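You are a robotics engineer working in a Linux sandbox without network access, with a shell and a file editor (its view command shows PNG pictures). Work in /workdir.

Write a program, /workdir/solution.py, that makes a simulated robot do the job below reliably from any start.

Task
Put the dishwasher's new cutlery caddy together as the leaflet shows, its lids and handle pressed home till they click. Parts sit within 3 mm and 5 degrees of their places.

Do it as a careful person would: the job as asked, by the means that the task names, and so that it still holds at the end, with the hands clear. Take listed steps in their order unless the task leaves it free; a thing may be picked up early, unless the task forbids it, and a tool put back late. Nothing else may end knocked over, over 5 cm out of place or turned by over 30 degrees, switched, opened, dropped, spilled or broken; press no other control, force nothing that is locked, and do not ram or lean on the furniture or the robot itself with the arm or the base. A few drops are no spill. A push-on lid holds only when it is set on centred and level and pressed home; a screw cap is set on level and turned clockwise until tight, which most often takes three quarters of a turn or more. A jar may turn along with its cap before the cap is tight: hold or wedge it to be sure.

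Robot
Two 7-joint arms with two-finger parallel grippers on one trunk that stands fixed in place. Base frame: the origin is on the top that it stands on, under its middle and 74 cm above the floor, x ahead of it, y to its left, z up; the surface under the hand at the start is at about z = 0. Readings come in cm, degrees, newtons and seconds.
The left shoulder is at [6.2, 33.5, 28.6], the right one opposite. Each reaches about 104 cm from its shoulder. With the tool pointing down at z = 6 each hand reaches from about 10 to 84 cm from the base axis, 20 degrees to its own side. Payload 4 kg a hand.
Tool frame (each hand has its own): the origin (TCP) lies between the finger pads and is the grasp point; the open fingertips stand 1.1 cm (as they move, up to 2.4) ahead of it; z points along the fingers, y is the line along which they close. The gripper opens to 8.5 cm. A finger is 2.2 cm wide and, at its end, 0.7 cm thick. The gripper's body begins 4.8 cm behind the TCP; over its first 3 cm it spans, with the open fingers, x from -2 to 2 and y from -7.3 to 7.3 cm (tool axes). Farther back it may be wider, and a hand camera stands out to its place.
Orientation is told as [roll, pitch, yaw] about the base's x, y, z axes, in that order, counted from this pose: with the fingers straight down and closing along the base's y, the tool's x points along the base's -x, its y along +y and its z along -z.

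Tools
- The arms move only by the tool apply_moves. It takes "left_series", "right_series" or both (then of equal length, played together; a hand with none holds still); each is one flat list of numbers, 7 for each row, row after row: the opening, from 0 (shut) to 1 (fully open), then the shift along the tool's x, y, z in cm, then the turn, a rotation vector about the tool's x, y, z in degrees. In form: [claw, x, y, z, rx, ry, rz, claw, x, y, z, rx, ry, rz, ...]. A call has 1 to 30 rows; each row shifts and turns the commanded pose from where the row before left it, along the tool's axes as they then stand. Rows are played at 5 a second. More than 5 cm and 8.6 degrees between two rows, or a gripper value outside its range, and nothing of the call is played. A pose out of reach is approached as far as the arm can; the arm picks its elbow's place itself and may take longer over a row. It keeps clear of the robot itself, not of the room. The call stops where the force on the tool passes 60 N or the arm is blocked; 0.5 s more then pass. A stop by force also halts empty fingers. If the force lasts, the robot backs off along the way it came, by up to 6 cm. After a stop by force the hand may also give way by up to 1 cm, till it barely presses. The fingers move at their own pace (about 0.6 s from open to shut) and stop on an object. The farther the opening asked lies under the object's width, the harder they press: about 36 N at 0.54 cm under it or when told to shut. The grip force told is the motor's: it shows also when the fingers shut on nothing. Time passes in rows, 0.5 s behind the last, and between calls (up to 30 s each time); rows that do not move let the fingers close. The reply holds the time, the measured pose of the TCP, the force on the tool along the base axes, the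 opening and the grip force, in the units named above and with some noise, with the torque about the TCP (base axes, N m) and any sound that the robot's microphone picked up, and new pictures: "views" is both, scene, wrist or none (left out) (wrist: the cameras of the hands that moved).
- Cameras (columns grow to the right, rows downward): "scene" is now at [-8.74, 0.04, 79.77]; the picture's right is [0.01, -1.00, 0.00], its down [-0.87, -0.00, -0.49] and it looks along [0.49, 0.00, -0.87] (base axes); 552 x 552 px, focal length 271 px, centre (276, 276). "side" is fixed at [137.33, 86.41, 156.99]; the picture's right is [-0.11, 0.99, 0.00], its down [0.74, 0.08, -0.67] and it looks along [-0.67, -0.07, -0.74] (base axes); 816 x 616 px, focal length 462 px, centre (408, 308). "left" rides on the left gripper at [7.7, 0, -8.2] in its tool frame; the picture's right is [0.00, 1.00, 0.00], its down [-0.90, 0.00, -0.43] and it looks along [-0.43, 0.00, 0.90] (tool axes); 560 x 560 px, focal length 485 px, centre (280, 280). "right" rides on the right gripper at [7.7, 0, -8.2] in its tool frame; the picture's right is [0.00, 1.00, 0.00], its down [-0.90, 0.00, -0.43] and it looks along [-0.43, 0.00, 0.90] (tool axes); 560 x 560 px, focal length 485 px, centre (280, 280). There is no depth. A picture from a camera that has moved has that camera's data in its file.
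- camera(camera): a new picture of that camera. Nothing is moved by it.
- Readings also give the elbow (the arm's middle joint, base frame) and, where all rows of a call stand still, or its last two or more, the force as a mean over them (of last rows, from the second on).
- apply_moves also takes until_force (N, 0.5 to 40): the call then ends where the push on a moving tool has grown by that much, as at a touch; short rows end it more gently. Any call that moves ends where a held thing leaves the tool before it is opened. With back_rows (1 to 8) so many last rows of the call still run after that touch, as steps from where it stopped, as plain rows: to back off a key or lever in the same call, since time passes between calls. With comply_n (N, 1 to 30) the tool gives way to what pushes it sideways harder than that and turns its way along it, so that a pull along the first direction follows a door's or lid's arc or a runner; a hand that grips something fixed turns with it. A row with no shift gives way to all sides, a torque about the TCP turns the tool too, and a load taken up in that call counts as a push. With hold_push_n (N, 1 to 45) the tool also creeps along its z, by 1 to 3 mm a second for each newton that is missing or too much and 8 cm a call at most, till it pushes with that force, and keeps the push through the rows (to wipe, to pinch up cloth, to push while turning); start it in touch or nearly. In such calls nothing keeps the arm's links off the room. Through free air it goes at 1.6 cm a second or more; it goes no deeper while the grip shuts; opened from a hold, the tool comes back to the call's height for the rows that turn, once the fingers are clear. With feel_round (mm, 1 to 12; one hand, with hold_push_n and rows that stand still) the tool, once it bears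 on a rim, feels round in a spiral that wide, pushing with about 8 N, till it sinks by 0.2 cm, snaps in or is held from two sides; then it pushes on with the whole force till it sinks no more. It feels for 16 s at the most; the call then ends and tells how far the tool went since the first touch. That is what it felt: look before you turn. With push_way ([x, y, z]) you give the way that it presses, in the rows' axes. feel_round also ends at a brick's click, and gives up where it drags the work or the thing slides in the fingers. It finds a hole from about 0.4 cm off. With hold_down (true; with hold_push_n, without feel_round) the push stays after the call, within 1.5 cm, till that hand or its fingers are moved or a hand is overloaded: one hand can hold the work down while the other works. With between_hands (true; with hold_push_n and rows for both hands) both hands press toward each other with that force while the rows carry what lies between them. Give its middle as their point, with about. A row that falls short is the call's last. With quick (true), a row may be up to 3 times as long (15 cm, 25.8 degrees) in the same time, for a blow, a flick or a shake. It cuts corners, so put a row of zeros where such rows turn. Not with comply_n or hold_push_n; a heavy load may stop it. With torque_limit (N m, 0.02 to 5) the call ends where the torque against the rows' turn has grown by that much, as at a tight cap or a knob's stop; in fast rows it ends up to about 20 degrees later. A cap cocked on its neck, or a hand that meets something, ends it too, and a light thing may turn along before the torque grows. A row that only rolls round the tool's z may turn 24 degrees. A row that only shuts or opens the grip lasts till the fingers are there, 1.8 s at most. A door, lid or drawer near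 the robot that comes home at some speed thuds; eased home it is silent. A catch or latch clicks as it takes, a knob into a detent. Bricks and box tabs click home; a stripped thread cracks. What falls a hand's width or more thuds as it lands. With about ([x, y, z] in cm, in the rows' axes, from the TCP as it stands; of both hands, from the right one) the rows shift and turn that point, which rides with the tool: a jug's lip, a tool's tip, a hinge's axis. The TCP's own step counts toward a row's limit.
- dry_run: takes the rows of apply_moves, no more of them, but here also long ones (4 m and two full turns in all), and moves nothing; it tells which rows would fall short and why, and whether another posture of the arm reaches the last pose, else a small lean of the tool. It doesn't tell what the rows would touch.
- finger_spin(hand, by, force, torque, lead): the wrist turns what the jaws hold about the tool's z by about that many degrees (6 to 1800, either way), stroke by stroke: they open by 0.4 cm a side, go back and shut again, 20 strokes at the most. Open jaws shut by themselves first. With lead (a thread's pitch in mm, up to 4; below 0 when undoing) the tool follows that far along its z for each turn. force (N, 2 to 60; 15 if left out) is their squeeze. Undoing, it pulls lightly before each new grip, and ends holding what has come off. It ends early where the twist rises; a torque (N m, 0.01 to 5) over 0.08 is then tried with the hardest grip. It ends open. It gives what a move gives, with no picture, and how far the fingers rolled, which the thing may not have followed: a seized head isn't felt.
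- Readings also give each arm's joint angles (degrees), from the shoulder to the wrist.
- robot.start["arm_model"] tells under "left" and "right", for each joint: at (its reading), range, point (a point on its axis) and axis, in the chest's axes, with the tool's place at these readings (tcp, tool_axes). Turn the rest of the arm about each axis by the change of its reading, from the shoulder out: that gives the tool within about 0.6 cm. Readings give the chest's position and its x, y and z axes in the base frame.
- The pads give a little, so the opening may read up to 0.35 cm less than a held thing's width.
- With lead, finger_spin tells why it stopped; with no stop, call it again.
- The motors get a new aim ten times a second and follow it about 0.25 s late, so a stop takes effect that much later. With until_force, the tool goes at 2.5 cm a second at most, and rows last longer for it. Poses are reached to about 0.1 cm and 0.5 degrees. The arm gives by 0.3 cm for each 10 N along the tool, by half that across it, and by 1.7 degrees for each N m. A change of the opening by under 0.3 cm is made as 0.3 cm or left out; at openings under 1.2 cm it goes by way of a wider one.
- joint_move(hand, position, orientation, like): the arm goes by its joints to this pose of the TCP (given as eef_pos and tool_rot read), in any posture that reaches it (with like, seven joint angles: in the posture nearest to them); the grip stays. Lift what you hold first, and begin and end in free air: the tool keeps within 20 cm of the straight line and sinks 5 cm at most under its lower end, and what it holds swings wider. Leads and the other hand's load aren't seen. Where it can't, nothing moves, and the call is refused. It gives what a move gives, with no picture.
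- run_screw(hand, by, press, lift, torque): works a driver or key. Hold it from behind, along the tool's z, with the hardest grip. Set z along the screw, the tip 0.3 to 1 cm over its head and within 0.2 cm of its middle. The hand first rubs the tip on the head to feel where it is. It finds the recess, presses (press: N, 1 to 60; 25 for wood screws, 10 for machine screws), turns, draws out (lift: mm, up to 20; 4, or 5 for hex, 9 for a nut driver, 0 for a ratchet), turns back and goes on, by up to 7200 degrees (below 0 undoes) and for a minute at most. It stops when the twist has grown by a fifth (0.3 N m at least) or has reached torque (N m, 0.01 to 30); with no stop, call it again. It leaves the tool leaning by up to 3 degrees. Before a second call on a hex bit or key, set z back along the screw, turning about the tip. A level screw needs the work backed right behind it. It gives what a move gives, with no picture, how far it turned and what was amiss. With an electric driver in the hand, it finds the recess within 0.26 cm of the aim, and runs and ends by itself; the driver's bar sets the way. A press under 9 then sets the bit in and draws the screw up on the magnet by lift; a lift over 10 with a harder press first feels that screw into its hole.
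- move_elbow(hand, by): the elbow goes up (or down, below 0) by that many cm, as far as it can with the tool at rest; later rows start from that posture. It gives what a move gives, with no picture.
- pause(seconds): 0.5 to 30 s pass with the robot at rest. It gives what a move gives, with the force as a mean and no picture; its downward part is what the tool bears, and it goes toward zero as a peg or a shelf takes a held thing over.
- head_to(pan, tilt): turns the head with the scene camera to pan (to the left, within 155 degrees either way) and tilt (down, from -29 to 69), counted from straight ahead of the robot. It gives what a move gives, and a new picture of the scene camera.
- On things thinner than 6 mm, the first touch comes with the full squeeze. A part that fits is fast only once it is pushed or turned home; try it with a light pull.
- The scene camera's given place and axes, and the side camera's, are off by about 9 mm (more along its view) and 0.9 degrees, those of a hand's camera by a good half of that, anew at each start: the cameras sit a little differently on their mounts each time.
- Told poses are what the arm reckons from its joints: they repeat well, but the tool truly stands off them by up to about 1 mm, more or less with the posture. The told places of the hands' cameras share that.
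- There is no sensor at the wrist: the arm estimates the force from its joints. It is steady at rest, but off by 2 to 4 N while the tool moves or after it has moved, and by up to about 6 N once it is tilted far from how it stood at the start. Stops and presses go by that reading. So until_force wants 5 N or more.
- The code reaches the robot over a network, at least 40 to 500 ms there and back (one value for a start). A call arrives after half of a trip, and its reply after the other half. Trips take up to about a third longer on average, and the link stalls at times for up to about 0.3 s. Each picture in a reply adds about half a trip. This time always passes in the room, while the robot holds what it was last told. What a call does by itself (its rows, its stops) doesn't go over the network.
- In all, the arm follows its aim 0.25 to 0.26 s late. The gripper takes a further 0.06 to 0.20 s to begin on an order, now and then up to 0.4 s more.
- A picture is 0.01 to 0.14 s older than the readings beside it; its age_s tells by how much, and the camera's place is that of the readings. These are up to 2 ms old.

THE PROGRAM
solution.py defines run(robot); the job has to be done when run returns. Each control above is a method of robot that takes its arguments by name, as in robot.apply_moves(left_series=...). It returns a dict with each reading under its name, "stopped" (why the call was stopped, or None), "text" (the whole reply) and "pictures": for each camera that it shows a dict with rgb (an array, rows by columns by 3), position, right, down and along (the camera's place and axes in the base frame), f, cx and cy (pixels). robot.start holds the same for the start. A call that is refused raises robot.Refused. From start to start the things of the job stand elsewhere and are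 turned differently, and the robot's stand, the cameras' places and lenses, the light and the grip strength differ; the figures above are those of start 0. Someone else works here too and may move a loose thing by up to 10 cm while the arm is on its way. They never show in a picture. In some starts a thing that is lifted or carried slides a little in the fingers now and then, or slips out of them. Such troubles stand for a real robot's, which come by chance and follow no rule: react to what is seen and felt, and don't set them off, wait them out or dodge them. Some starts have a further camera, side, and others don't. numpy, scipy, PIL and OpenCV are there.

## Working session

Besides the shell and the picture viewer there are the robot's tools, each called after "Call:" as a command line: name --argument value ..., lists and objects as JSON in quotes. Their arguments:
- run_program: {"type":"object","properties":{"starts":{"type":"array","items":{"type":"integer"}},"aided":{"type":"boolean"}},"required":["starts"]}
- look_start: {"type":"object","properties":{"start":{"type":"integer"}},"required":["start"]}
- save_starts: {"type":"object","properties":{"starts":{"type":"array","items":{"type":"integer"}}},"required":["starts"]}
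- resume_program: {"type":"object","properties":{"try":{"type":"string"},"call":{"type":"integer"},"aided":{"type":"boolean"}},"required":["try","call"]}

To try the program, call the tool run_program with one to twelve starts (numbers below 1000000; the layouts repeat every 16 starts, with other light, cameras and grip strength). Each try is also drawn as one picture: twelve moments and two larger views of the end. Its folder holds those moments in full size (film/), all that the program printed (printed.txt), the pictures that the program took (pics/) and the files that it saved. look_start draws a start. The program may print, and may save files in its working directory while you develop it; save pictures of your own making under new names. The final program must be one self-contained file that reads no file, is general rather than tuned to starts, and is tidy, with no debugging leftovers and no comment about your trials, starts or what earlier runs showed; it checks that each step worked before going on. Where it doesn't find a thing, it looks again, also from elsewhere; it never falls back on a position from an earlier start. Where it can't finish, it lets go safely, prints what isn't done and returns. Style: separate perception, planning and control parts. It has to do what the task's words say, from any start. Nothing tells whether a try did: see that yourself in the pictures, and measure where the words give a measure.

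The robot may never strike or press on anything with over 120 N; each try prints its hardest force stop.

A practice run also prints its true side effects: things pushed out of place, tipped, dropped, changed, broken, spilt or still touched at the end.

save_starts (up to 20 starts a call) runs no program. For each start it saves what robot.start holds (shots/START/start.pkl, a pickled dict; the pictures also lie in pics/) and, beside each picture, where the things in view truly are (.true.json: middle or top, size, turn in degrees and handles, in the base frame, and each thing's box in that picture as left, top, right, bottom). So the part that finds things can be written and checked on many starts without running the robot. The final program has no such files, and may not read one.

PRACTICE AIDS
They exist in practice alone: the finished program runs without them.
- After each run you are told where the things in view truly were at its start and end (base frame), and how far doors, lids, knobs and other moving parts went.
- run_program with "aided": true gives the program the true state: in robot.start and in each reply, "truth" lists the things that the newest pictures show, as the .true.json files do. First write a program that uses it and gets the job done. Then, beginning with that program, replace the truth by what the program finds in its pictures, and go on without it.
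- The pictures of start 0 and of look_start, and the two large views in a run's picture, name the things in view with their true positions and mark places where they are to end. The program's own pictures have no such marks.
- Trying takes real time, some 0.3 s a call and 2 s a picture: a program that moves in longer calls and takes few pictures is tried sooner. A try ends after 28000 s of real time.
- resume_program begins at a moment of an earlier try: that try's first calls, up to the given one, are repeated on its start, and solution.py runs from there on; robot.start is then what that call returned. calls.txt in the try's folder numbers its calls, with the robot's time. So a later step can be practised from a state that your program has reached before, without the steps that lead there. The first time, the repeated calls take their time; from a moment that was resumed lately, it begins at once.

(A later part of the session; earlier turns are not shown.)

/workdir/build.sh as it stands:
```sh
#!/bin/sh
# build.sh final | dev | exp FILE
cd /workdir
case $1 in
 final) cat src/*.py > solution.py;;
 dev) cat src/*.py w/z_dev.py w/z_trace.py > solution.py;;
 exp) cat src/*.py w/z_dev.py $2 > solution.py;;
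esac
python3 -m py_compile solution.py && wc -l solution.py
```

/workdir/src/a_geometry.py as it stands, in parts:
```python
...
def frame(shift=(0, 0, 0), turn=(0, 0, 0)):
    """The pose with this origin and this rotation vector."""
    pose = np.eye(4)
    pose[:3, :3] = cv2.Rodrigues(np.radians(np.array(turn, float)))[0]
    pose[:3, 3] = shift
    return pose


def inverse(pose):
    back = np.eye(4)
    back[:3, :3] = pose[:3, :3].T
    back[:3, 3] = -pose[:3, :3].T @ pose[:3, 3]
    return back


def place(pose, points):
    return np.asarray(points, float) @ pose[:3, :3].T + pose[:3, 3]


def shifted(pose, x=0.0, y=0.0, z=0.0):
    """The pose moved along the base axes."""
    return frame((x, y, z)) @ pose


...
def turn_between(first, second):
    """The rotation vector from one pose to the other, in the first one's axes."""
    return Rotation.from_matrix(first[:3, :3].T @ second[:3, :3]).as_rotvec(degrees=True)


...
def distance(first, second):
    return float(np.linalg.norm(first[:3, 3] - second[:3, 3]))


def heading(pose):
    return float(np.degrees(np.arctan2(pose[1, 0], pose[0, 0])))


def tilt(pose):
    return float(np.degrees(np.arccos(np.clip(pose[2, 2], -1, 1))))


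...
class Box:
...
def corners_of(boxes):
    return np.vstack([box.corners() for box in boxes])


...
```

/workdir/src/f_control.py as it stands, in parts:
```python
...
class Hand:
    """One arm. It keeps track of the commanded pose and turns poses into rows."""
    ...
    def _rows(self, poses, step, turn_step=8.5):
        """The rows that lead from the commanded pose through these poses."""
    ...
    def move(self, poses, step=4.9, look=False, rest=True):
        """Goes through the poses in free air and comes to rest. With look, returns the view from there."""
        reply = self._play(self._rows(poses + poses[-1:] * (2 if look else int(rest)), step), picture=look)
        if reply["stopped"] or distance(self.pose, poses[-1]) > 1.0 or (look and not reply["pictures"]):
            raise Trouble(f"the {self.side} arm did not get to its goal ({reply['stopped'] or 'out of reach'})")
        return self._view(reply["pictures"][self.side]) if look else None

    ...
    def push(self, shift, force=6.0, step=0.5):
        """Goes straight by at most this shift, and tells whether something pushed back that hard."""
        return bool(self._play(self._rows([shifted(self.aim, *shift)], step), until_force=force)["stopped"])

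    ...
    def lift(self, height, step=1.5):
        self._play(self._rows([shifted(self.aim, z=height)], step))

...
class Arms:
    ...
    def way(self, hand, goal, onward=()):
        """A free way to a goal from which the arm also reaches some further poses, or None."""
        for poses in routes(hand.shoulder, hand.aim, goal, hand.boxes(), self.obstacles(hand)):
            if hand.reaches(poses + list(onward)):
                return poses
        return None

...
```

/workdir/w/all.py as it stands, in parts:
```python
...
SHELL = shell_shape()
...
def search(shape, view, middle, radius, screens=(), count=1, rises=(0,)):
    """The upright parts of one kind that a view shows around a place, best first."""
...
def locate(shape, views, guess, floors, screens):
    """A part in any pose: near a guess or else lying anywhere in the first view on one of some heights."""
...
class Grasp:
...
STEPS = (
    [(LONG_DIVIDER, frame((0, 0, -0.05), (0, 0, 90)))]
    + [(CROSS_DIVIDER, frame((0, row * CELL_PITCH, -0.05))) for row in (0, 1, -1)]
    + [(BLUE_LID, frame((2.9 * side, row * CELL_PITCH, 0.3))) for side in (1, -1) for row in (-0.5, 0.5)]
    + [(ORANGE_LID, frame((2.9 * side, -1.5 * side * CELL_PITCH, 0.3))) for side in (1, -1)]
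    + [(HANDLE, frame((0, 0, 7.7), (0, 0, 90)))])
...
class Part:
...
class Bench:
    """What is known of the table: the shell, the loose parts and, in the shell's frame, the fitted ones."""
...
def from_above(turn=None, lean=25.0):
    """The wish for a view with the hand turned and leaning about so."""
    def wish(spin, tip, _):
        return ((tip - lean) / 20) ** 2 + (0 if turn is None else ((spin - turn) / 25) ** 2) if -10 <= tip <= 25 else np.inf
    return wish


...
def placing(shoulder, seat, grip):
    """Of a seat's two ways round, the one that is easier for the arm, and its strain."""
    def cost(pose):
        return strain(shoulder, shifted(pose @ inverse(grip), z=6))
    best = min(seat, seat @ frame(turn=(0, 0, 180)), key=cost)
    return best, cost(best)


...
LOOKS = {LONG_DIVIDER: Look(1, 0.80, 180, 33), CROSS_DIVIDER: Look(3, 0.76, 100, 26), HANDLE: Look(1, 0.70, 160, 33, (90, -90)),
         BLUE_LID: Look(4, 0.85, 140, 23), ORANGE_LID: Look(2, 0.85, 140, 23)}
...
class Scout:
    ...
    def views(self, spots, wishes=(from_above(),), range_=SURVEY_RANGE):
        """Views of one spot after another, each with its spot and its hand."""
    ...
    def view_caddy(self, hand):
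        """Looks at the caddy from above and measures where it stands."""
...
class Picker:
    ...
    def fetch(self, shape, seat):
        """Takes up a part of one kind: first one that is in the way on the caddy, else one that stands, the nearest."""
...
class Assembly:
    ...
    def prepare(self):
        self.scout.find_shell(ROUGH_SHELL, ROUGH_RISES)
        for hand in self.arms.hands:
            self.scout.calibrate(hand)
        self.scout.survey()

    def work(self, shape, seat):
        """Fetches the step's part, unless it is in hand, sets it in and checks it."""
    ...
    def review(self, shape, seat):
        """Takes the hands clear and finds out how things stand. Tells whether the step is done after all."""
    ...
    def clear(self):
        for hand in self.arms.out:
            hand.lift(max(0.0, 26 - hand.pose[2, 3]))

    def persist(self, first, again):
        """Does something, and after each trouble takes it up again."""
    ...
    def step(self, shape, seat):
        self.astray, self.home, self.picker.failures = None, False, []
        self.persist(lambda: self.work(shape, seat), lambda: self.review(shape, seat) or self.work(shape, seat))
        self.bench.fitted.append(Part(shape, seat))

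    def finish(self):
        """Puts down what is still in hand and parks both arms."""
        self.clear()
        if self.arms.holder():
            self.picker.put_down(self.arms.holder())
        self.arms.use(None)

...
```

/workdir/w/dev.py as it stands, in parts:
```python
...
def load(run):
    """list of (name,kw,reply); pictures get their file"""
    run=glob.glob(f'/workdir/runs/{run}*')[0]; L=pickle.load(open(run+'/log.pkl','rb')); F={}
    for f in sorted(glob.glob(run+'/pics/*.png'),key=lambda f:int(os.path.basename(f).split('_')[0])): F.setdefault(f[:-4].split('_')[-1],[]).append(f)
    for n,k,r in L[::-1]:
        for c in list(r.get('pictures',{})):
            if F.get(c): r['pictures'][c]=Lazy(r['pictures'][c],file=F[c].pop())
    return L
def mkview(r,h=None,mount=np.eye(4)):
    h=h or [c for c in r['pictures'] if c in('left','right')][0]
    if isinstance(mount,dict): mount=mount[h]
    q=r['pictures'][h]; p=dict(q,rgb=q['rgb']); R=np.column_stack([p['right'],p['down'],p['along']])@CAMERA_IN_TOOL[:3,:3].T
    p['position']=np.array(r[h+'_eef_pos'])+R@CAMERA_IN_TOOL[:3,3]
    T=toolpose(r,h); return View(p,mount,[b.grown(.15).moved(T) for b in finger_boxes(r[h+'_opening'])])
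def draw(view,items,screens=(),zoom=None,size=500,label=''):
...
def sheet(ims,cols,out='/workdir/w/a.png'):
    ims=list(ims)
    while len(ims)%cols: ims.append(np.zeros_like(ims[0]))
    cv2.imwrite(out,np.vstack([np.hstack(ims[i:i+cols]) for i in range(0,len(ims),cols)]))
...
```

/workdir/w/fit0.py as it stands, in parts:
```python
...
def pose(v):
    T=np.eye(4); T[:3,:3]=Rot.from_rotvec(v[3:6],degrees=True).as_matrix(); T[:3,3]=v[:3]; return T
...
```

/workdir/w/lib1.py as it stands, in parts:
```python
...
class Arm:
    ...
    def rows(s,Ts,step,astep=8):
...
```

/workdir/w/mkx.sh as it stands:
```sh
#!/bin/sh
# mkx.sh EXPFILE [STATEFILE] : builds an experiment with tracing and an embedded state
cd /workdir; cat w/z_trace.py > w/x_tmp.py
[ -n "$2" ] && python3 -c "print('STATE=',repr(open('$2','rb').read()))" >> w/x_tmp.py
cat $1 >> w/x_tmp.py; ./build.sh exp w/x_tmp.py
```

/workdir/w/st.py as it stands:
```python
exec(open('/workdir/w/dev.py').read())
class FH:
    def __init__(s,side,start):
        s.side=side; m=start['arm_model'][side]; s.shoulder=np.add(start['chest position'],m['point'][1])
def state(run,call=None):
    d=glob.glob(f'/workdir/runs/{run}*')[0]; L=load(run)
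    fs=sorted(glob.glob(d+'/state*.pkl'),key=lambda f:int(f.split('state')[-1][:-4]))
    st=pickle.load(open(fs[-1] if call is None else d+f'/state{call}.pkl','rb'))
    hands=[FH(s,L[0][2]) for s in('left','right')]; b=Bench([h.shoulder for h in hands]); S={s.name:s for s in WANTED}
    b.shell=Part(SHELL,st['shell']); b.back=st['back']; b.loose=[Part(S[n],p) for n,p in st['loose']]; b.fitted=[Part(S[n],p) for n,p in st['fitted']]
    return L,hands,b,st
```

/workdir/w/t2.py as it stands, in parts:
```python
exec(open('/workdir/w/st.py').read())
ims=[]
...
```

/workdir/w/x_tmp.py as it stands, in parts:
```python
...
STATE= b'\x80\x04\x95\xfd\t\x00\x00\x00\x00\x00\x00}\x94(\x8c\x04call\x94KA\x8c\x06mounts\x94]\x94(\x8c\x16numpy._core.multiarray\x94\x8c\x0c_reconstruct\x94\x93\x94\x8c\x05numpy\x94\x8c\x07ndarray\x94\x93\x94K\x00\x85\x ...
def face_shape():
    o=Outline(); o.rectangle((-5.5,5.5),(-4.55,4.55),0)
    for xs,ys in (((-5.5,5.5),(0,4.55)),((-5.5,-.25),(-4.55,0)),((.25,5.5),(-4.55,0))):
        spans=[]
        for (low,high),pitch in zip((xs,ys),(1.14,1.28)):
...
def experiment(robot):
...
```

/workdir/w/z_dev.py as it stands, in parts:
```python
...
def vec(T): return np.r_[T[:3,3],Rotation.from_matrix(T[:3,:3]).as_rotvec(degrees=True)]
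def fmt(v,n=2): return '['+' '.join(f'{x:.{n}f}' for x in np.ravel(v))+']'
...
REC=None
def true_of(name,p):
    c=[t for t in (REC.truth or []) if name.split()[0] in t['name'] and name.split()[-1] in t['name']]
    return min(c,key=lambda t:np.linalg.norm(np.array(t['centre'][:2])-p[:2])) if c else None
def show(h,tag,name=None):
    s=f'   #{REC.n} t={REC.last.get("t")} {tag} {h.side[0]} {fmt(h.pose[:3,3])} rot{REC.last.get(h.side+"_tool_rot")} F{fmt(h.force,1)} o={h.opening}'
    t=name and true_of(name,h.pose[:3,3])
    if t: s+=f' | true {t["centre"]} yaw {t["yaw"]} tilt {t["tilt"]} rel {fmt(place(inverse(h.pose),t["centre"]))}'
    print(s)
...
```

```bash
cd /workdir; cat > w/z_trace.py <<'E'
import sys as _sys
def _wrap(owner,name,after,before=None):
    f=getattr(owner,name) if owner else globals()[name]
    def g(*a,**k):
        if before: before(*a,**k)
        r=f(*a,**k)
        if after: after(r,*a,**k)
        return r
    setattr(owner,name,g) if owner else globals().__setitem__(name,g)
def _nm(h): return h.load.shape.name if h.load else None
def _tr(name,p):
    t=true_of(name,p); return f'true {t["centre"]} yaw {t["yaw"]} tilt {t["tilt"]}' if t else 'true ?'
def _mid(shape,pose):
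    c=corners_of(shape.solids); return place(pose,(c.min(0)+c.max(0))/2)
def _ps(shape,pose): m=_mid(shape,pose); return f'mid{fmt(m)} h{heading(pose):.0f} t{tilt(pose):.0f} | '+_tr(shape.name,m)
def _gs(g): return f'grasp{fmt(g.pose[:3,3],1)} z{fmt(g.pose[:3,2],1)} w{g.width:.1f} d{g.depth:.1f} sk{g.skew} {"FINAL" if g.final else ""}'
def _fit(r,shape,views,guess,*a,**k):
    c=_sys._getframe(2).f_code.co_name
    if c not in ('refine','<listcomp>','<genexpr>','best','<lambda>','settle'): print(f'      #{REC.n} fit[{c}] {shape.name} {r.support:.2f}/{r.points} d{fmt(vec(inverse(guess)@r.pose))} at{fmt(r.pose[:3,3])}')
_wrap(None,'fit_pose',_fit)
def _ref(r,shape,view,rough,*a,**k):
    if _sys._getframe(2).f_code.co_name not in ('search','<listcomp>') or r.support>.68: print(f'      #{REC.n} refine {shape.name} {r.support:.2f}/{r.points} at{fmt(r.pose[:3,3])} h{heading(r.pose):.1f} t{tilt(r.pose):.1f}')
_wrap(None,'refine',_ref)
_wrap(None,'locate',lambda r,s,v,g,*a: print(f'   >> #{REC.n} locate[{_sys._getframe(2).f_code.co_name}] {r.support:.2f}/{r.points} {_ps(s,r.pose)}'))
_wrap(None,'held_lid',lambda r,s,v,e,c: print(f'      #{REC.n} held {s.name} {r.support:.2f}/{r.points} d{fmt(vec(inverse(e)@r.pose))}'))
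_wrap(None,'calibrate_camera',lambda r,*a: print('   mount',fmt(vec(r[0])),'shell',fmt(vec(r[1])),'misfit %.2f'%r[2],len(a[0])))
_wrap(Hand,'push',lambda r,h,d,force=6,*a,**k: show(h,f'push({fmt(d)},{force:g}) {"HIT" if r else "free"}',_nm(h)))
_wrap(Hand,'lift',lambda r,h,d,**k: d>2 and show(h,f'lift({d:.1f})',_nm(h)))
_wrap(Hand,'untwist',lambda r,h: print('   untwist',h.side,h.joints))
_wrap(Hand,'set_opening',lambda r,h,d: show(h,f'opening({d:.1f})',_nm(h)))
_wrap(Hand,'centre',lambda r,h,g,p: show(h,f'centre err{fmt((place(h.pose,p)-place(g,p))[:2])} rot{fmt(turn_between(g,h.pose),1)}',_nm(h)))
_wrap(Fitter,'hover',lambda r,s,h,*a: (show(h,'hover',_nm(h)),print('      grip',fmt(vec(h.load.pose@frame(turn=(180,0,0)))),h.joints,'goal',fmt(r[:3,3]))))
_wrap(Fitter,'tamp',lambda r,*a: r or print('   >> not flush'))
_wrap(Picker,'take',lambda r,s,h,p,g,v: (not p.upright) and print(f'   >> #{REC.n} taken o={h.opening} {_ps(p.shape,p.pose)}'),lambda s,h,p,g,v: print(f'   {"  " if p.upright else ">>"} #{REC.n} take {h.side} {_gs(g)} at{fmt((p.pose@g.entry)[:3,3],0)} dir{fmt((p.pose@g.entry)[:3,2],1)}'))
_wrap(Picker,'check_grip',lambda r,s,h: print('   >> grip checked',_gs(h.grasp)))
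_wrap(Scout,'hunt',lambda r,s,l: print('   >> hunted #',REC.n,'upright' if r.upright else 'fallen',_ps(r.shape,r.pose)))
_wrap(Scout,'survey',lambda r,s,*a: print('   survey #',REC.n,[(p.shape.name[:3],fmt(p.pose[:3,3],0)) for p in s.bench.loose]))
_pp=lambda p:p and (p.shape.name,p.pose,p.upright)
def _state(s,*a):
    _pickle.dump(dict(call=REC.n+globals().get('CALL0',0),mounts=[h.mount for h in s.arms.hands],claws=[h.claw for h in s.arms.hands],aims=[h.aim for h in s.arms.hands],loads=[(_pp(h.load),h.grasp and {k:v for k,v in h.grasp.__dict__.items() if k not in('entry','approach')}) for h in s.arms.hands],out=[h.side for h in s.arms.out],shell=s.bench.shell.pose,back=s.bench.back,fixtures=[(b.pose,b.half) for b in s.bench.fixtures],loose=[_pp(p) for p in s.bench.loose],fitted=[_pp(p) for p in s.bench.fitted],astray=_pp(s.astray),home=s.home),open(f'state{REC.n}.pkl','wb'))
_wrap(Assembly,'step',None,lambda s,shape,seat: print('==',shape.name,fmt(seat[:3,3]),'#',REC.n,'t',REC.last.get('t'),'real',round(_time.time()-_T0)))
_T0=_time.time()
_wrap(Assembly,'work',None,lambda s,*a:(_state(s),print('   -- work #',REC.n)))
_wrap(Assembly,'review',None,lambda s,*a:(_state(s),print('   -- review #',REC.n)))
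_wrap(Assembly,'finish',None,lambda s:print('== FINISH',len(s.bench.fitted),'of',len(STEPS)))
def restore(robot,state):
    st=_pickle.loads(state); a=Assembly(robot); S={s.name:s for s in LOOKS}; P=lambda p:p and Part(S[p[0]],*p[1:])
    for h,m,c,aim,(l,g) in zip(a.arms.hands,st['mounts'],st['claws'],st['aims'],st['loads']): h.mount=m; h.claw=c; h.aim=aim; h.load=P(l); h.grasp=g and Grasp(**g)
    a.arms.out=[h for h in a.arms.hands if h.side in st['out']]
    a.bench.shell=Part(SHELL,st['shell']); a.bench.back=st['back']; a.bench.fixtures=[Box(*b) for b in st['fixtures']]
    a.bench.loose=[P(p) for p in st['loose']]; a.bench.fitted=[P(p) for p in st['fitted']]; a.astray=P(st['astray']); a.home=st['home']
    if a.astray: a.astray=next((p for p in a.bench.loose if distance(p.pose,a.astray.pose)<1e-6),a.astray)
    globals()['CALL0']=st['call']
    return a
def carry_on(a,steps=1,review=True):
    for i in range(steps):
        if len(a.bench.fitted)==len(STEPS): break
        shape,seat=STEPS[len(a.bench.fitted)]
        if i: a.step(shape,seat); continue
        again=lambda: a.review(shape,seat) or a.work(shape,seat)
        print('==',shape.name,fmt(seat[:3,3]),'# 0 t 0')
        a.persist(again if review else lambda:a.work(shape,seat),again); a.bench.fitted.append(Part(shape,seat))
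    a.finish()
E
cat > w/z_stress.py <<'E'
# drops on purpose, for development: RATE[kind] = chance per first carry
_rng=np.random.default_rng(); _ST={'left':None,'step':-1}
def _arm(r,s,h,p,g):
    n=len(s.bench.fitted)
    if _ST['step']!=n and _rng.random()<RATE.get(p.shape.name.split()[-1] if 'lid' in p.shape.name else p.shape.name.split()[0],0): _ST['left']=int(_rng.integers(*ROWS)); _ST['step']=n
_wrap(Picker,'pick',_arm)
_play0=Hand._play
def _play(self,rows,picture=False,**o):
    if self.load and _ST['left'] is not None and not o:
        k=min(_ST['left'],len(rows)-1,26); _ST['left']=None
        ser=[]
        for i,row in enumerate(rows[:k+2]):
            ser+=[(self.grasp.width+.9)/8.5 if i>=k-1 else 0,*map(float,row)]; self.aim=self.aim@frame(row[:3],row[3:])
        print('   >> STRESS drop at row',k,'of',len(rows),fmt(self.aim[:3,3],0))
        self.robot.apply_moves(**{self.side+'_series':ser})
        return _play0(self,self._rows([self.aim],1))
    return _play0(self,rows,picture,**o)
Hand._play=_play
E
cat > w/stress.sh <<'E'
#!/bin/sh
# stress.sh 'dict(cross=.5,...)' '(0,12)'
cd /workdir; (cat w/z_trace.py; echo "RATE=$1; ROWS=${2:-(0,12)}"; cat w/z_stress.py) > w/x_tmp.py; ./build.sh exp w/x_tmp.py
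E
chmod +x w/stress.sh
cat > w/rs.sh <<'E'
#!/bin/sh
# rs.sh RUNDIRPREFIX CALL [steps] [review True/False]: experiment that carries on from a saved state
cd /workdir; f=$(ls runs/$1*/state$2.pkl); echo "def experiment(robot): carry_on(restore(robot,STATE),${3:-1},${4:-True})" > w/x_r.py; w/mkx.sh w/x_r.py $f; python3 -c "import pickle;print('resume call',pickle.load(open('$f','rb'))['call'])"
E
chmod +x w/rs.sh
cat > w/ev.py <<'E'
import sys,re,glob
# events of traces: only steps with troubles; -v adds the >> lines
V="-v" in sys.argv; W=int(([a[2:] for a in sys.argv if a.startswith('-w')]+[150])[0])
for run in [a for a in sys.argv[1:] if a[0]!='-']:
  for d in sorted(glob.glob(f'/workdir/runs/{run}*')):
    T=open(d+'/trace.txt').read().split('\n'); steps=[[]]
    for l in T:
        if l.startswith('=='): steps.append([])
        steps[-1].append(l)
    print('##',d.split('/')[-1],*[l[3:] for l in T if 'FINISH' in l][:1],*[l for l in T if re.match(r'\S*Error',l)])
    for s in steps:
        if any(l.startswith('Trouble') for l in s):
            print(' ',s[0][3:].split(' t ')[0]); last=None; n=''
            for l in s[1:]:
                m=re.search(r'# ?(\d+)',l); n=m.group(1) if m else n
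                if l.startswith('Trouble'): l=f'T#{n} '+re.sub(r'^the \w+ (divider|lid) |^the handle ','',l[9:])
                elif not ('>>' in l and (V or 'hunted' in l) or ('!!' in l and 'as much as was asked' not in l and "'snap'" not in l and V)): continue
                l=re.sub(r' +',' ',l.replace('>>','')).strip()[:W]
                if l!=last: print('    ',l)
                last=l
E
python3 - <<'E'
s=open('/workdir/w/z_dev.py').read()
s=s.replace(""" F{fmt(h.force,1)} o=""",""" F{REC.last.get(h.side+"_force")} o=""")
open('/workdir/w/z_dev.py','w').write(s)
s=open('/workdir/w/st.py').read()
s=s[:s.index("def state")]+'''def state(run,call=None):
    d=glob.glob(f'/workdir/runs/{run}*')[0]; L=load(run)
    fs=sorted(glob.glob(d+'/state*.pkl'),key=lambda f:int(f.split('state')[-1][:-4]))
    st=pickle.load(open(fs[-1] if call is None else d+f'/state{call}.pkl','rb'))
    hands=[FH(s,L[0][2]) for s in('left','right')]; b=Bench([h.shoulder for h in hands]); S={s.name:s for s in LOOKS}; P=lambda p:p and Part(S[p[0]],*p[1:])
    for h,(l,g) in zip(hands,st['loads']): h.load=P(l); h.grasp=g and Grasp(**g)
    b.shell=Part(SHELL,st['shell']); b.back=st['back']; b.fixtures=[Box(*x) for x in st['fixtures']]; b.loose=[P(p) for p in st['loose']]; b.fitted=[P(p) for p in st['fitted']]
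    st['astray']=P(st['astray']); st['M']=dict(zip(('left','right'),st['mounts']))
    return L,hands,b,st
'''
open('/workdir/w/st.py','w').write(s)
E
w/stress.sh 'dict(cross=1)' '(3,9)'
```

```text
2004 solution.py
```

Call:
run_program --starts '[19,28]' --aided true

```text
start 19: the program ran to its end; ended at 951 s after 193 calls; force stops 0; side effects: none; picture: runs/020_start19/film.png
truly, at the start (base frame, cm): long divider middle [37.8, -38.0, 5.3], turned -90.0 degrees; cross divider middle [26.5, -38.8, 5.3], turned -90.0 degrees; cross divider middle [26.5, -29.3, 5.3], turned -90.0 degrees; cross divider middle [26.5, -47.8, 5.3], turned -90.0 degrees; blue grid lid middle [32.7, 27.1, 2.0], turned -17.0 degrees; blue grid lid middle [17.1, 30.7, 1.6], turned -5.0 degrees; blue grid lid middle [42.3, 28.8, 2.0], turned 29.0 degrees; blue grid lid middle [35.4, 15.2, 2.0], turned -175.0 degrees; orange grid lid middle [20.7, -4.8, 2.0], turned 143.0 degrees; orange grid lid middle [17.6, -22.4, 1.7], turned 116.0 degrees; caddy handle middle [45.0, -36.0, 5.9], turned -90.0 degrees; caddy leaflet middle [59.5, -10.0, 13.3], turned -90.0 degrees; cutlery caddy shell middle [36.0, -10.0, 5.6], turned -90.0 degrees; brown parts board middle [33.5, -10.0, 1.5], turned -90.0 degrees; teal t-shirt middle [31.1, -66.7, 3.2], its own corners (two of the hem, then the upper outer ends) [[31.5, -74.6, 0.1], [30.7, -67.4, 0.1], [40.9, -61.8, 0.1], [23.4, -72.2, 0.1]], the middle of its top edge [33.3, -58.3, 0.5], 21% lying open
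truly, at the end (base frame, cm): long divider middle [35.9, -10.0, 5.7], turned 90.0 degrees; cross divider middle [26.5, -38.8, 5.3], turned -90.0 degrees; cross divider middle [36.0, -8.8, 10.2], turned -90.0 degrees; cross divider middle [26.5, -47.8, 5.3], turned -90.0 degrees; blue grid lid middle [32.7, 27.1, 2.0], turned -17.0 degrees; blue grid lid middle [17.1, 30.7, 1.6], turned -5.0 degrees; blue grid lid middle [42.3, 28.8, 2.0], turned 29.0 degrees; blue grid lid middle [35.4, 15.2, 2.0], turned -175.0 degrees; orange grid lid middle [20.7, -4.8, 2.0], turned 143.0 degrees; orange grid lid middle [17.6, -22.4, 1.7], turned 116.0 degrees; caddy handle middle [45.0, -36.0, 5.9], turned -90.0 degrees; cutlery caddy shell middle [36.0, -10.0, 5.6], turned -90.0 degrees; caddy leaflet middle [59.5, -10.0, 13.3], turned -90.0 degrees; brown parts board middle [33.5, -10.0, 1.5], turned -90.0 degrees
EXC ValueError('zero-size array to reduction operation maximum which has no identity')
calls 193 real 1293 cpu 450

start 28: the program ran to its end; ended at 307 s after 143 calls; force stops 0; side effects: cb cross0 is still touched; picture: runs/020_start28/film.png
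truly, at the start (base frame, cm): long divider middle [37.8, -28.0, 5.3], turned -90.0 degrees; cross divider middle [26.5, -28.8, 5.3], turned -90.0 degrees; cross divider middle [26.5, -19.3, 5.3], turned -90.0 degrees; cross divider middle [26.5, -37.8, 5.3], turned -90.0 degrees; blue grid lid middle [38.2, 41.9, 1.8], turned -110.0 degrees; blue grid lid middle [19.1, 37.7, 2.0], turned -80.0 degrees; blue grid lid middle [40.7, 31.7, 2.0], turned -11.0 degrees; blue grid lid middle [34.1, 18.9, 2.0], turned -84.0 degrees; orange grid lid middle [20.8, 4.0, 2.0], turned 43.0 degrees; orange grid lid middle [14.5, -18.1, 1.2], turned 97.0 degrees; caddy handle middle [45.0, -26.0, 5.9], turned -90.0 degrees; caddy leaflet middle [59.5, 0.0, 13.3], turned -90.0 degrees; cutlery caddy shell middle [36.0, 0.0, 5.6], turned -90.0 degrees; brown parts board middle [33.5, 0.0, 1.5], turned -90.0 degrees
truly, at the end (base frame, cm): long divider middle [36.3, -0.1, 5.7], turned -90.0 degrees; cross divider middle [31.3, 15.7, 22.0], turned 59.0 degrees; cross divider middle [36.3, 0.0, 5.7], turned -90.0 degrees; cross divider middle [36.3, 5.9, 5.7], turned -90.0 degrees; blue grid lid middle [38.2, 42.0, 1.8], turned -110.0 degrees; blue grid lid middle [19.1, 37.7, 2.0], turned -80.0 degrees; blue grid lid middle [40.7, 31.7, 2.0], turned -11.0 degrees; blue grid lid middle [34.1, 18.9, 2.0], turned -84.0 degrees; orange grid lid middle [20.8, 4.0, 2.0], turned 43.0 degrees; orange grid lid middle [14.5, -18.1, 1.2], turned 97.0 degrees; caddy handle middle [45.0, -26.0, 5.9], turned -90.0 degrees; cutlery caddy shell middle [36.2, 0.0, 5.6], turned -90.0 degrees; brown parts board middle [33.5, 0.0, 1.5], turned -90.0 degrees; caddy leaflet middle [59.5, 0.0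, 13.3], turned -90.0 degrees
EXC ValueError('zero-size array to reduction operation maximum which has no identity')
calls 143 real 409 cpu 58
```

```bash
cd /workdir; python3 w/ev.py 020 -v -w170 | head -70; tail -12 runs/020_start28/trace.txt | cut -c1-150
```

```text
## 020_start19 ValueError: zero-size array to reduction operation maximum which has no identity
  cross divider [0.00 0.00 -0.05] # 59
     STRESS drop at row 8 of 10 [36 -10 22]
     !! 69 187.8 None {'heard': 'thud'}
     T#67 slipped out of the fingers
     #75 locate[hunt] 0.50/278 mid[37.13 -13.52 7.57] h90 t90 | true [36.0, -8.8, 10.2] yaw -90.0 tilt 0
     #77 locate[hunt] 0.47/102 mid[35.39 -2.33 1.84] h4 t80 | true [36.0, -8.8, 10.2] yaw -90.0 tilt 0
     #79 locate[hunt] 0.43/155 mid[38.37 -17.09 6.28] h-90 t94 | true [36.0, -8.8, 10.2] yaw -90.0 tilt 0
     #81 locate[hunt] 0.38/323 mid[39.05 -12.16 14.57] h88 t87 | true [36.0, -8.8, 10.2] yaw -90.0 tilt 0
     #85 locate[hunt] 0.52/266 mid[35.44 -9.41 2.16] h-1 t68 | true [36.0, -8.8, 10.2] yaw -90.0 tilt 0
     #87 locate[hunt] 0.33/236 mid[32.88 28.87 1.89] h5 t101 | true [36.0, -8.8, 10.2] yaw -90.0 tilt 0
     #91 locate[hunt] 0.61/46 mid[36.23 -10.43 17.95] h3 t172 | true [36.0, -8.8, 10.2] yaw -90.0 tilt 0
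     #93 locate[study] 0.36/330 mid[-28.69 108.78 39.14] h-26 t13 | true [36.0, -8.8, 10.2] yaw -90.0 tilt 0
     #95 locate[hunt] 0.48/226 mid[34.46 -15.88 -1.43] h-89 t86 | true [36.0, -8.8, 10.2] yaw -90.0 tilt 0
     #97 locate[hunt] 0.55/262 mid[36.07 -8.69 14.70] h-0 t177 | true [36.0, -8.8, 10.2] yaw -90.0 tilt 0
     #101 locate[hunt] 0.28/308 mid[33.67 13.12 6.28] h159 t93 | true [36.0, -8.8, 10.2] yaw -90.0 tilt 0
     #105 locate[hunt] 0.46/154 mid[34.52 -10.52 2.36] h-2 t85 | true [36.0, -8.8, 10.2] yaw -90.0 tilt 0
     #109 locate[hunt] 0.42/296 mid[51.98 5.89 6.56] h90 t149 | true [36.0, -8.8, 10.2] yaw -90.0 tilt 0
     #113 locate[hunt] 0.67/62 mid[26.56 -38.71 5.48] h0 t5 | true [26.5, -38.8, 5.3] yaw -90.0 tilt 2
     #115 locate[study] 0.98/16 mid[26.52 -38.83 5.26] h-0 t179 | true [26.5, -38.8, 5.3] yaw -90.0 tilt 2
     #119 locate[hunt] 0.33/314 mid[34.01 29.89 9.95] h-97 t83 | true [36.0, -8.8, 10.2] yaw -90.0 tilt 0
     T#119 was not found
     #126 locate[hunt] 0.50/243 mid[39.00 -13.25 3.32] h-90 t103 | true [36.0, -8.8, 10.2] yaw -90.0 tilt 0
     #128 locate[hunt] 0.38/163 mid[34.06 -2.76 5.58] h-3 t84 | true [36.0, -8.8, 10.2] yaw -90.0 tilt 0
     #130 locate[hunt] 0.39/330 mid[36.84 -10.64 11.70] h-0 t89 | true [36.0, -8.8, 10.2] yaw -90.0 tilt 0
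     #132 locate[hunt] 0.45/317 mid[38.47 -14.21 13.14] h-0 t90 | true [36.0, -8.8, 10.2] yaw -90.0 tilt 0
     #136 locate[hunt] 0.47/309 mid[35.63 -6.17 11.66] h-0 t32 | true [36.0, -8.8, 10.2] yaw -90.0 tilt 0
     #138 locate[hunt] 0.33/237 mid[32.90 28.91 1.83] h5 t101 | true [36.0, -8.8, 10.2] yaw -90.0 tilt 0
     #142 locate[hunt] 0.56/56 mid[36.19 -10.51 17.57] h-177 t175 | true [36.0, -8.8, 10.2] yaw -90.0 tilt 0
     #144 locate[study] 0.40/330 mid[-29.03 109.50 41.28] h153 t13 | true [36.0, -8.8, 10.2] yaw -90.0 tilt 0
     #146 locate[hunt] 0.45/229 mid[34.21 -11.27 -0.03] h90 t91 | true [36.0, -8.8, 10.2] yaw -90.0 tilt 0
     #148 locate[hunt] 0.54/220 mid[36.16 -8.98 16.15] h-2 t171 | true [36.0, -8.8, 10.2] yaw -90.0 tilt 0
     #152 locate[hunt] 0.28/294 mid[34.00 13.15 5.43] h161 t93 | true [36.0, -8.8, 10.2] yaw -90.0 tilt 0
     #156 locate[hunt] 0.48/152 mid[34.46 -10.50 2.53] h-1 t87 | true [36.0, -8.8, 10.2] yaw -90.0 tilt 0
     #160 locate[hunt] 0.42/297 mid[51.96 5.91 6.62] h90 t149 | true [36.0, -8.8, 10.2] yaw -90.0 tilt 0
     #164 locate[hunt] 0.27/139 mid[26.47 -38.71 4.53] h1 t10 | true [26.5, -38.8, 5.3] yaw -90.0 tilt 2
     #168 locate[hunt] 0.34/259 mid[33.00 29.45 2.19] h-143 t117 | true [36.0, -8.8, 10.2] yaw -90.0 tilt 0
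     T#168 was not found
     #175 locate[hunt] 0.47/328 mid[36.14 -12.92 12.22] h0 t90 | true [36.0, -8.8, 10.2] yaw -90.0 tilt 0
     #177 locate[hunt] 0.43/200 mid[52.24 -4.59 4.87] h-108 t120 | true [36.0, -8.8, 10.2] yaw -90.0 tilt 0
     #179 locate[hunt] 0.40/330 mid[37.27 -12.11 12.87] h-3 t81 | true [36.0, -8.8, 10.2] yaw -90.0 tilt 0
     #181 locate[hunt] 0.39/330 mid[43.71 -3.41 15.92] h-90 t13 | true [36.0, -8.8, 10.2] yaw -90.0 tilt 0
     #185 locate[hunt] 0.50/279 mid[35.85 -8.50 19.68] h-1 t177 | true [36.0, -8.8, 10.2] yaw -90.0 tilt 0
     #187 locate[hunt] 0.31/232 mid[32.90 28.86 1.74] h5 t101 | true [36.0, -8.8, 10.2] yaw -90.0 tilt 0
     #191 locate[hunt] 0.66/21 mid[36.27 -9.80 18.10] h-177 t175 | true [36.0, -8.8, 10.2] yaw -90.0 tilt 0
## 020_start28 ValueError: zero-size array to reduction operation maximum which has no identity
  cross divider [0.00 0.00 -0.05] # 58
     STRESS drop at row 8 of 10 [36 0 22]
     T#65 slipped out of the fingers
  cross divider [0.00 5.90 -0.05] # 78
     STRESS drop at row 6 of 16 [37 -7 23]
     !! 88 200.6 None {'heard': 'thud'}
     T#86 slipped out of the fingers
     #94 locate[hunt] 0.97/330 mid[37.32 -21.01 2.77] h23 t105 | true [37.3, -21.0, 2.8] yaw 90.0 tilt 105
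     #96 locate[study] 0.91/660 mid[37.33 -20.98 2.82] h23 t105 | true [37.3, -21.0, 2.8] yaw 90.0 tilt 105
     hunted # 96 fallen mid[37.33 -20.98 2.82] h23 t105 | true [37.3, -21.0, 2.8] yaw 90.0 tilt 105
    sighting = locate(part.shape, [view, *earlier], part.pose, [part.lowest()], screens)
  File "solution.py", line 1928, in g
    r=f(*a,**k)
  File "solution.py", line 699, in locate
    fits = [settle(shape, views, rough, screens) for rough in scan_fallen(shape, views[0], floor, screens)]
                                                              ~~~~~~~~~~~^^^^^^^^^^^^^^^^^^^^^^^^^^^^^^^^^
  File "solution.py", line 666, in scan_fallen
    size = int(np.abs(spots).max()) + 1
               ~~~~~~~~~~~~~~~~~^^
    return umr_maximum(a, axis, None, out, keepdims, initial, where)
ValueError: zero-size array to reduction operation maximum which has no identity
```

```bash
cd /workdir; awk '/-0.05\] # 78/,0' runs/020_start28/trace.txt | grep -v "^ *File\|^    [a-z^~]\|^     *[~^]" | awk '/hunted/,0' | cut -c1-210 | tail -32
```

```text
   #101 t=229.7 push([-0.00 -0.00 -4.40],8) free r [26.65 -37.72 9.12] rot[0.1, -12.2, -179.8] F[-0.7, -0.4, 2.5] o=2.16
   #103 t=231.6 centre err[-0.01 0.05] rot[-0.1 -0.1 -0.0] r [26.70 -37.62 9.13] rot[0.1, -12.1, -179.9] F[-0.7, -0.6, 1.3] o=2.16
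   #104 t=232.7 opening(0.0) r [26.71 -37.82 9.12] rot[0.7, -12.1, 179.9] F[0.0, -5.4, 1.6] o=0.4
   #105 t=233.9 lift(4.0) r [26.73 -37.59 13.15] rot[0.1, -12.1, -179.8] F[-0.8, -0.1, -1.2] o=0.4 | true [26.5, -37.6, 9.4] yaw -90.0 tilt 0 rel [0.56 0.00 3.71]
      #107 fit[hover] shell 0.95/230 d[0.07 -0.01 -0.03 0.02 -0.01 0.04] at[36.25 -0.02 10.37]
   #107 t=238.3 hover r [36.33 5.87 21.66] rot[0.0, -12.1, -179.8] F[-0.6, -0.5, 0.5] o=0.4 | true [36.1, 5.9, 17.9] yaw -90.0 tilt 0 rel [0.56 -0.03 3.72]
      grip [-0.36 0.00 -0.74 0.00 12.10 -0.00] [47.1, 35.0, 1.2, 75.7, -9.6, 78.0, -43.2] goal [36.41 5.88 9.52]
   #109 t=240.7 push([-0.00 -0.00 -2.21],6) free r [36.45 5.82 19.45] rot[0.1, -12.1, -179.8] F[-0.2, -1.4, 1.5] o=0.4 | true [36.2, 5.8, 15.7] yaw -90.0 tilt 0 rel [0.54 0.01 3.72]
   #110 t=241.7 centre err[0.03 0.05] rot[-0.1 0.0 0.1] r [36.44 5.94 19.41] rot[0.1, -12.1, -179.8] F[-1.0, -1.8, 1.2] o=0.4 | true [36.2, 5.9, 15.6] yaw -90.0 tilt 0 rel [0.56 0.03 3.78]
   #111 t=244.8 push([-0.00 -0.00 -6.17],6) free r [36.41 5.93 13.27] rot[0.1, -12.1, -179.8] F[-1.8, -0.6, 0.7] o=0.4 | true [36.2, 5.9, 9.5] yaw -90.0 tilt 0 rel [0.58 0.02 3.73]
   #113 t=246.5 opening(2.2) r [36.43 5.94 13.31] rot[0.0, -12.1, -179.8] F[-1.7, -0.5, 0.8] o=2.21
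   #114 t=247.9 lift(5.0) r [36.40 5.91 18.35] rot[0.0, -12.0, -179.8] F[-1.5, -0.9, 0.0] o=2.21
   #115 t=249.0 opening(0.0) r [36.40 5.91 18.34] rot[0.0, -12.1, -179.8] F[-1.5, -0.7, 0.1] o=0.0
   #116 t=252.3 push([-0.00 -0.00 -7.95],6) HIT r [36.38 6.00 12.82] rot[0.0, -12.1, -179.8] F[-1.0, -1.4, 1.2] o=0.0
   #117 t=253.6 lift(6.0) r [36.43 5.92 18.87] rot[0.0, -12.0, -179.8] F[-0.9, -1.7, 0.7] o=0.0
      #119 refine shell 0.98/399 at[36.20 -0.00 10.40] h0.3 t0.0
      #119 fit[seated] cross divider 0.75/118 d[0.08 0.03 0.00 0.03 0.11 0.00] at[36.26 5.93 10.35]
== cross divider [0.00 -5.90 -0.05] # 119 t 257.1 real 338
   -- work # 119
   >> #122 locate[study] 0.95/330 mid[37.35 -20.99 2.80] h23 t105 | true [37.3, -21.0, 2.8] yaw 90.0 tilt 105
   >> #124 take right grasp[-3.3 1.6 -8.3] z[0.0 -1.0 0.0] w5.9 d0.3 sk0.0  at[33 -19 4] dir[-0.0 0.3 -1.0]
      #125 fit[take] cross divider 0.76/579 d[-0.03 -0.05 0.04 0.08 0.05 -0.14] at[39.16 -25.01 1.55]
      #125 fit[take] cross divider 0.82/249 d[-0.01 0.07 0.02 0.01 -0.00 0.00] at[39.16 -25.05 1.61]
   #129 t=276.0 centre err[0.06 -0.01] rot[-0.0 -0.3 -0.1] r [32.90 -19.70 5.72] rot[-13.3, -10.3, 145.0] F[-0.3, 0.3, 0.7] o=8.13
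   #130 t=277.4 push([-0.01 0.50 -1.68],6) free r [32.85 -19.26 4.01] rot[-13.2, -10.3, 145.0] F[-1.1, -1.1, 0.7] o=8.13
   !! 136 285.3 stopped in row 1 (right hand): the held thing left the tool; the commanded pose is now the measured one {}
   #138 t=287.8 opening(0.0) r [32.81 -19.36 4.74] rot[-13.2, -10.3, 144.9] F[-0.5, -1.0, 0.3] o=5.79
   >> #138 taken o=5.79 mid[37.34 -21.02 2.75] h23 t105 | true [37.7, -21.0, 2.9] yaw 95.0 tilt 106
   #139 t=290.4 push([-1.58 1.58 4.47],20) free r [31.23 -17.80 9.22] rot[-13.2, -10.3, 145.0] F[-0.9, -0.2, -0.4] o=5.79 | true [36.1, -19.4, 7.4] yaw 95.0 tilt 106 rel [5.15 -1.23 1.23]
Traceback (most recent call last):
ValueError: zero-size array to reduction operation maximum which has no identity
```

```bash
cd /workdir; cat > w/t7.py <<'E'
exec(open('/workdir/w/st.py').read())
L,hands,b,st=state('020_start19')
ims=[draw(mkview(L[n][2],mount=st['M']),[],zoom=(280,280,380),size=380,label=str(n)) for n in (73,77,79,81)]
L,hands,b,st=state('020_start28')
ims+=[draw(mkview(L[n][2],mount=st['M']),[],zoom='all',size=380,label=str(n)) for n in (143,125)]
print([L[143][2][k] for k in('left_eef_pos','left_tool_rot','right_eef_pos','right_tool_rot')])
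sheet(ims,3)
E
python3 w/t7.py
```

```text
[[37.47, 31.64, 26.56], [-0.2, -59.7, -109.9], [32.63, 10.63, 20.48], [23.5, 34.2, -81.6]]
```

View /workdir/w/a.png

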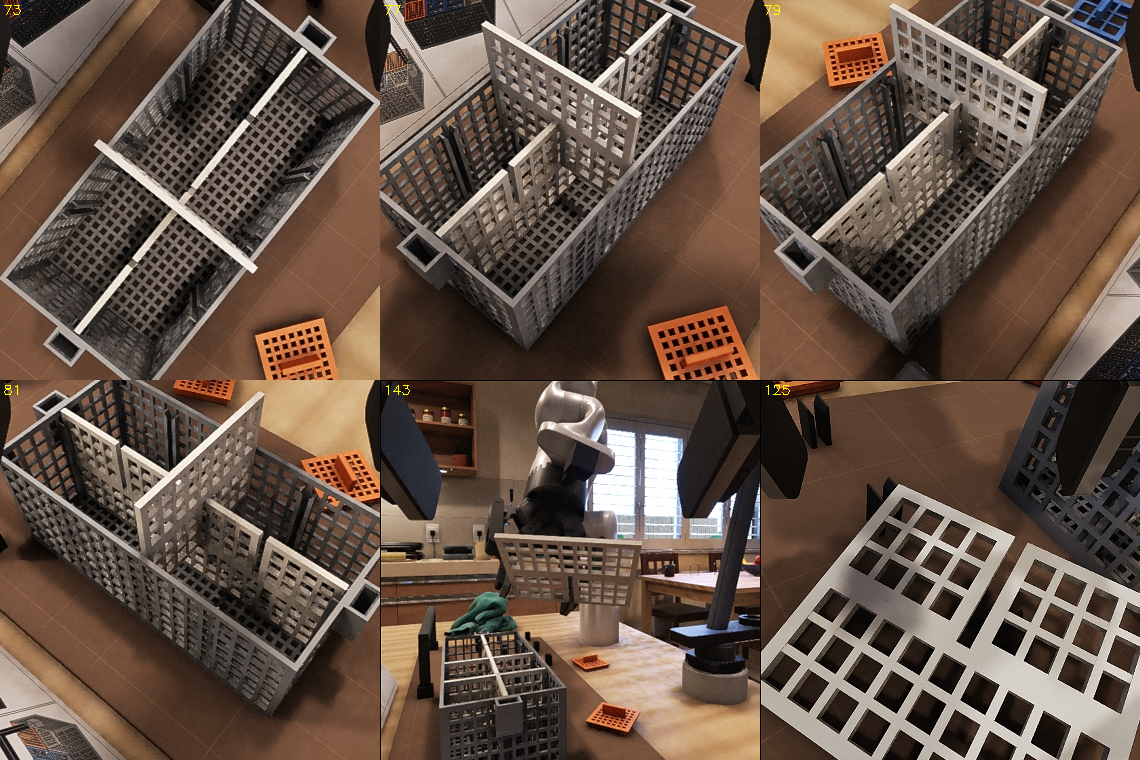

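```bash
cd /workdir; cat > w/x_c.py <<'E'
_rng=np.random.default_rng()
def drop(a,shape,seat,late,tag):
    b=a.bench
    try:
        h=a.picker.fetch(shape,b.shell.pose@seat)
        target,_=placing(h.shoulder,b.shell.pose@seat,h.load.pose); over=shifted(target,z=shape.height-seat[2,3]+3)@h.grasp.pose
        rows=h._rows(a.arms.way(h,over),4.9)[:28]
        k=len(rows)-int(_rng.integers(1,4)) if late else int(_rng.integers(1,max(2,len(rows)-2)))
        ser=[]
        for i,row in enumerate(rows[:k+2]):
            ser+=[(h.grasp.width+.9)/8.5 if i>=k-1 else 0,*map(float,row)]; h.aim=h.aim@frame(row[:3],row[3:])
        h.robot.apply_moves(**{h.side+'_series':ser}); h.move([h.aim])
    except Astray as e: a.astray=e.part
    a.clear(); a.scout.view_caddy(h); calls=[REC.n]
    for _,hand,v in a.scout.views([a.astray.pose[:2,3]],(from_above(), from_above(90, -5), from_above(-90, -5), from_above(0, -5)),40): calls.append(REC.n)
    _state(a); print('DROP',shape.name,tag,k,len(rows),calls,_tr(shape.name,a.astray.pose[:3,3]))
    _pickle.dump(dict(calls=calls,truth=[t for t in REC.truth]),open(f'case{REC.n}.pkl','wb'))
def experiment(robot):
    a=Assembly(robot); a.prepare(); b=a.bench
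    kind='ABC'[int(_rng.integers(0,3))] if 'KIND' not in globals() else KIND
    if kind=='A':
        drop(a,*STEPS[0],_rng.random()<.7,'A'); drop(a,*STEPS[5],False,'A'); drop(a,*STEPS[8],False,'A'); drop(a,*STEPS[10],False,'A')
    if kind=='B':
        n=int(_rng.integers(1,4))
        for s in STEPS[:n]: a.step(*s)
        drop(a,*STEPS[n],True,'B'); drop(a,*STEPS[5],False,'B'); drop(a,*STEPS[9],False,'B')
    if kind=='C':
        for s in STEPS[:4]: a.step(*s)
        drop(a,*STEPS[int(_rng.integers(4,8))],True,'C'); drop(a,*STEPS[int(_rng.integers(8,10))],True,'C'); drop(a,*STEPS[10],True,'C')
E
w/mkx.sh w/x_c.py
```

```text
2014 solution.py
```

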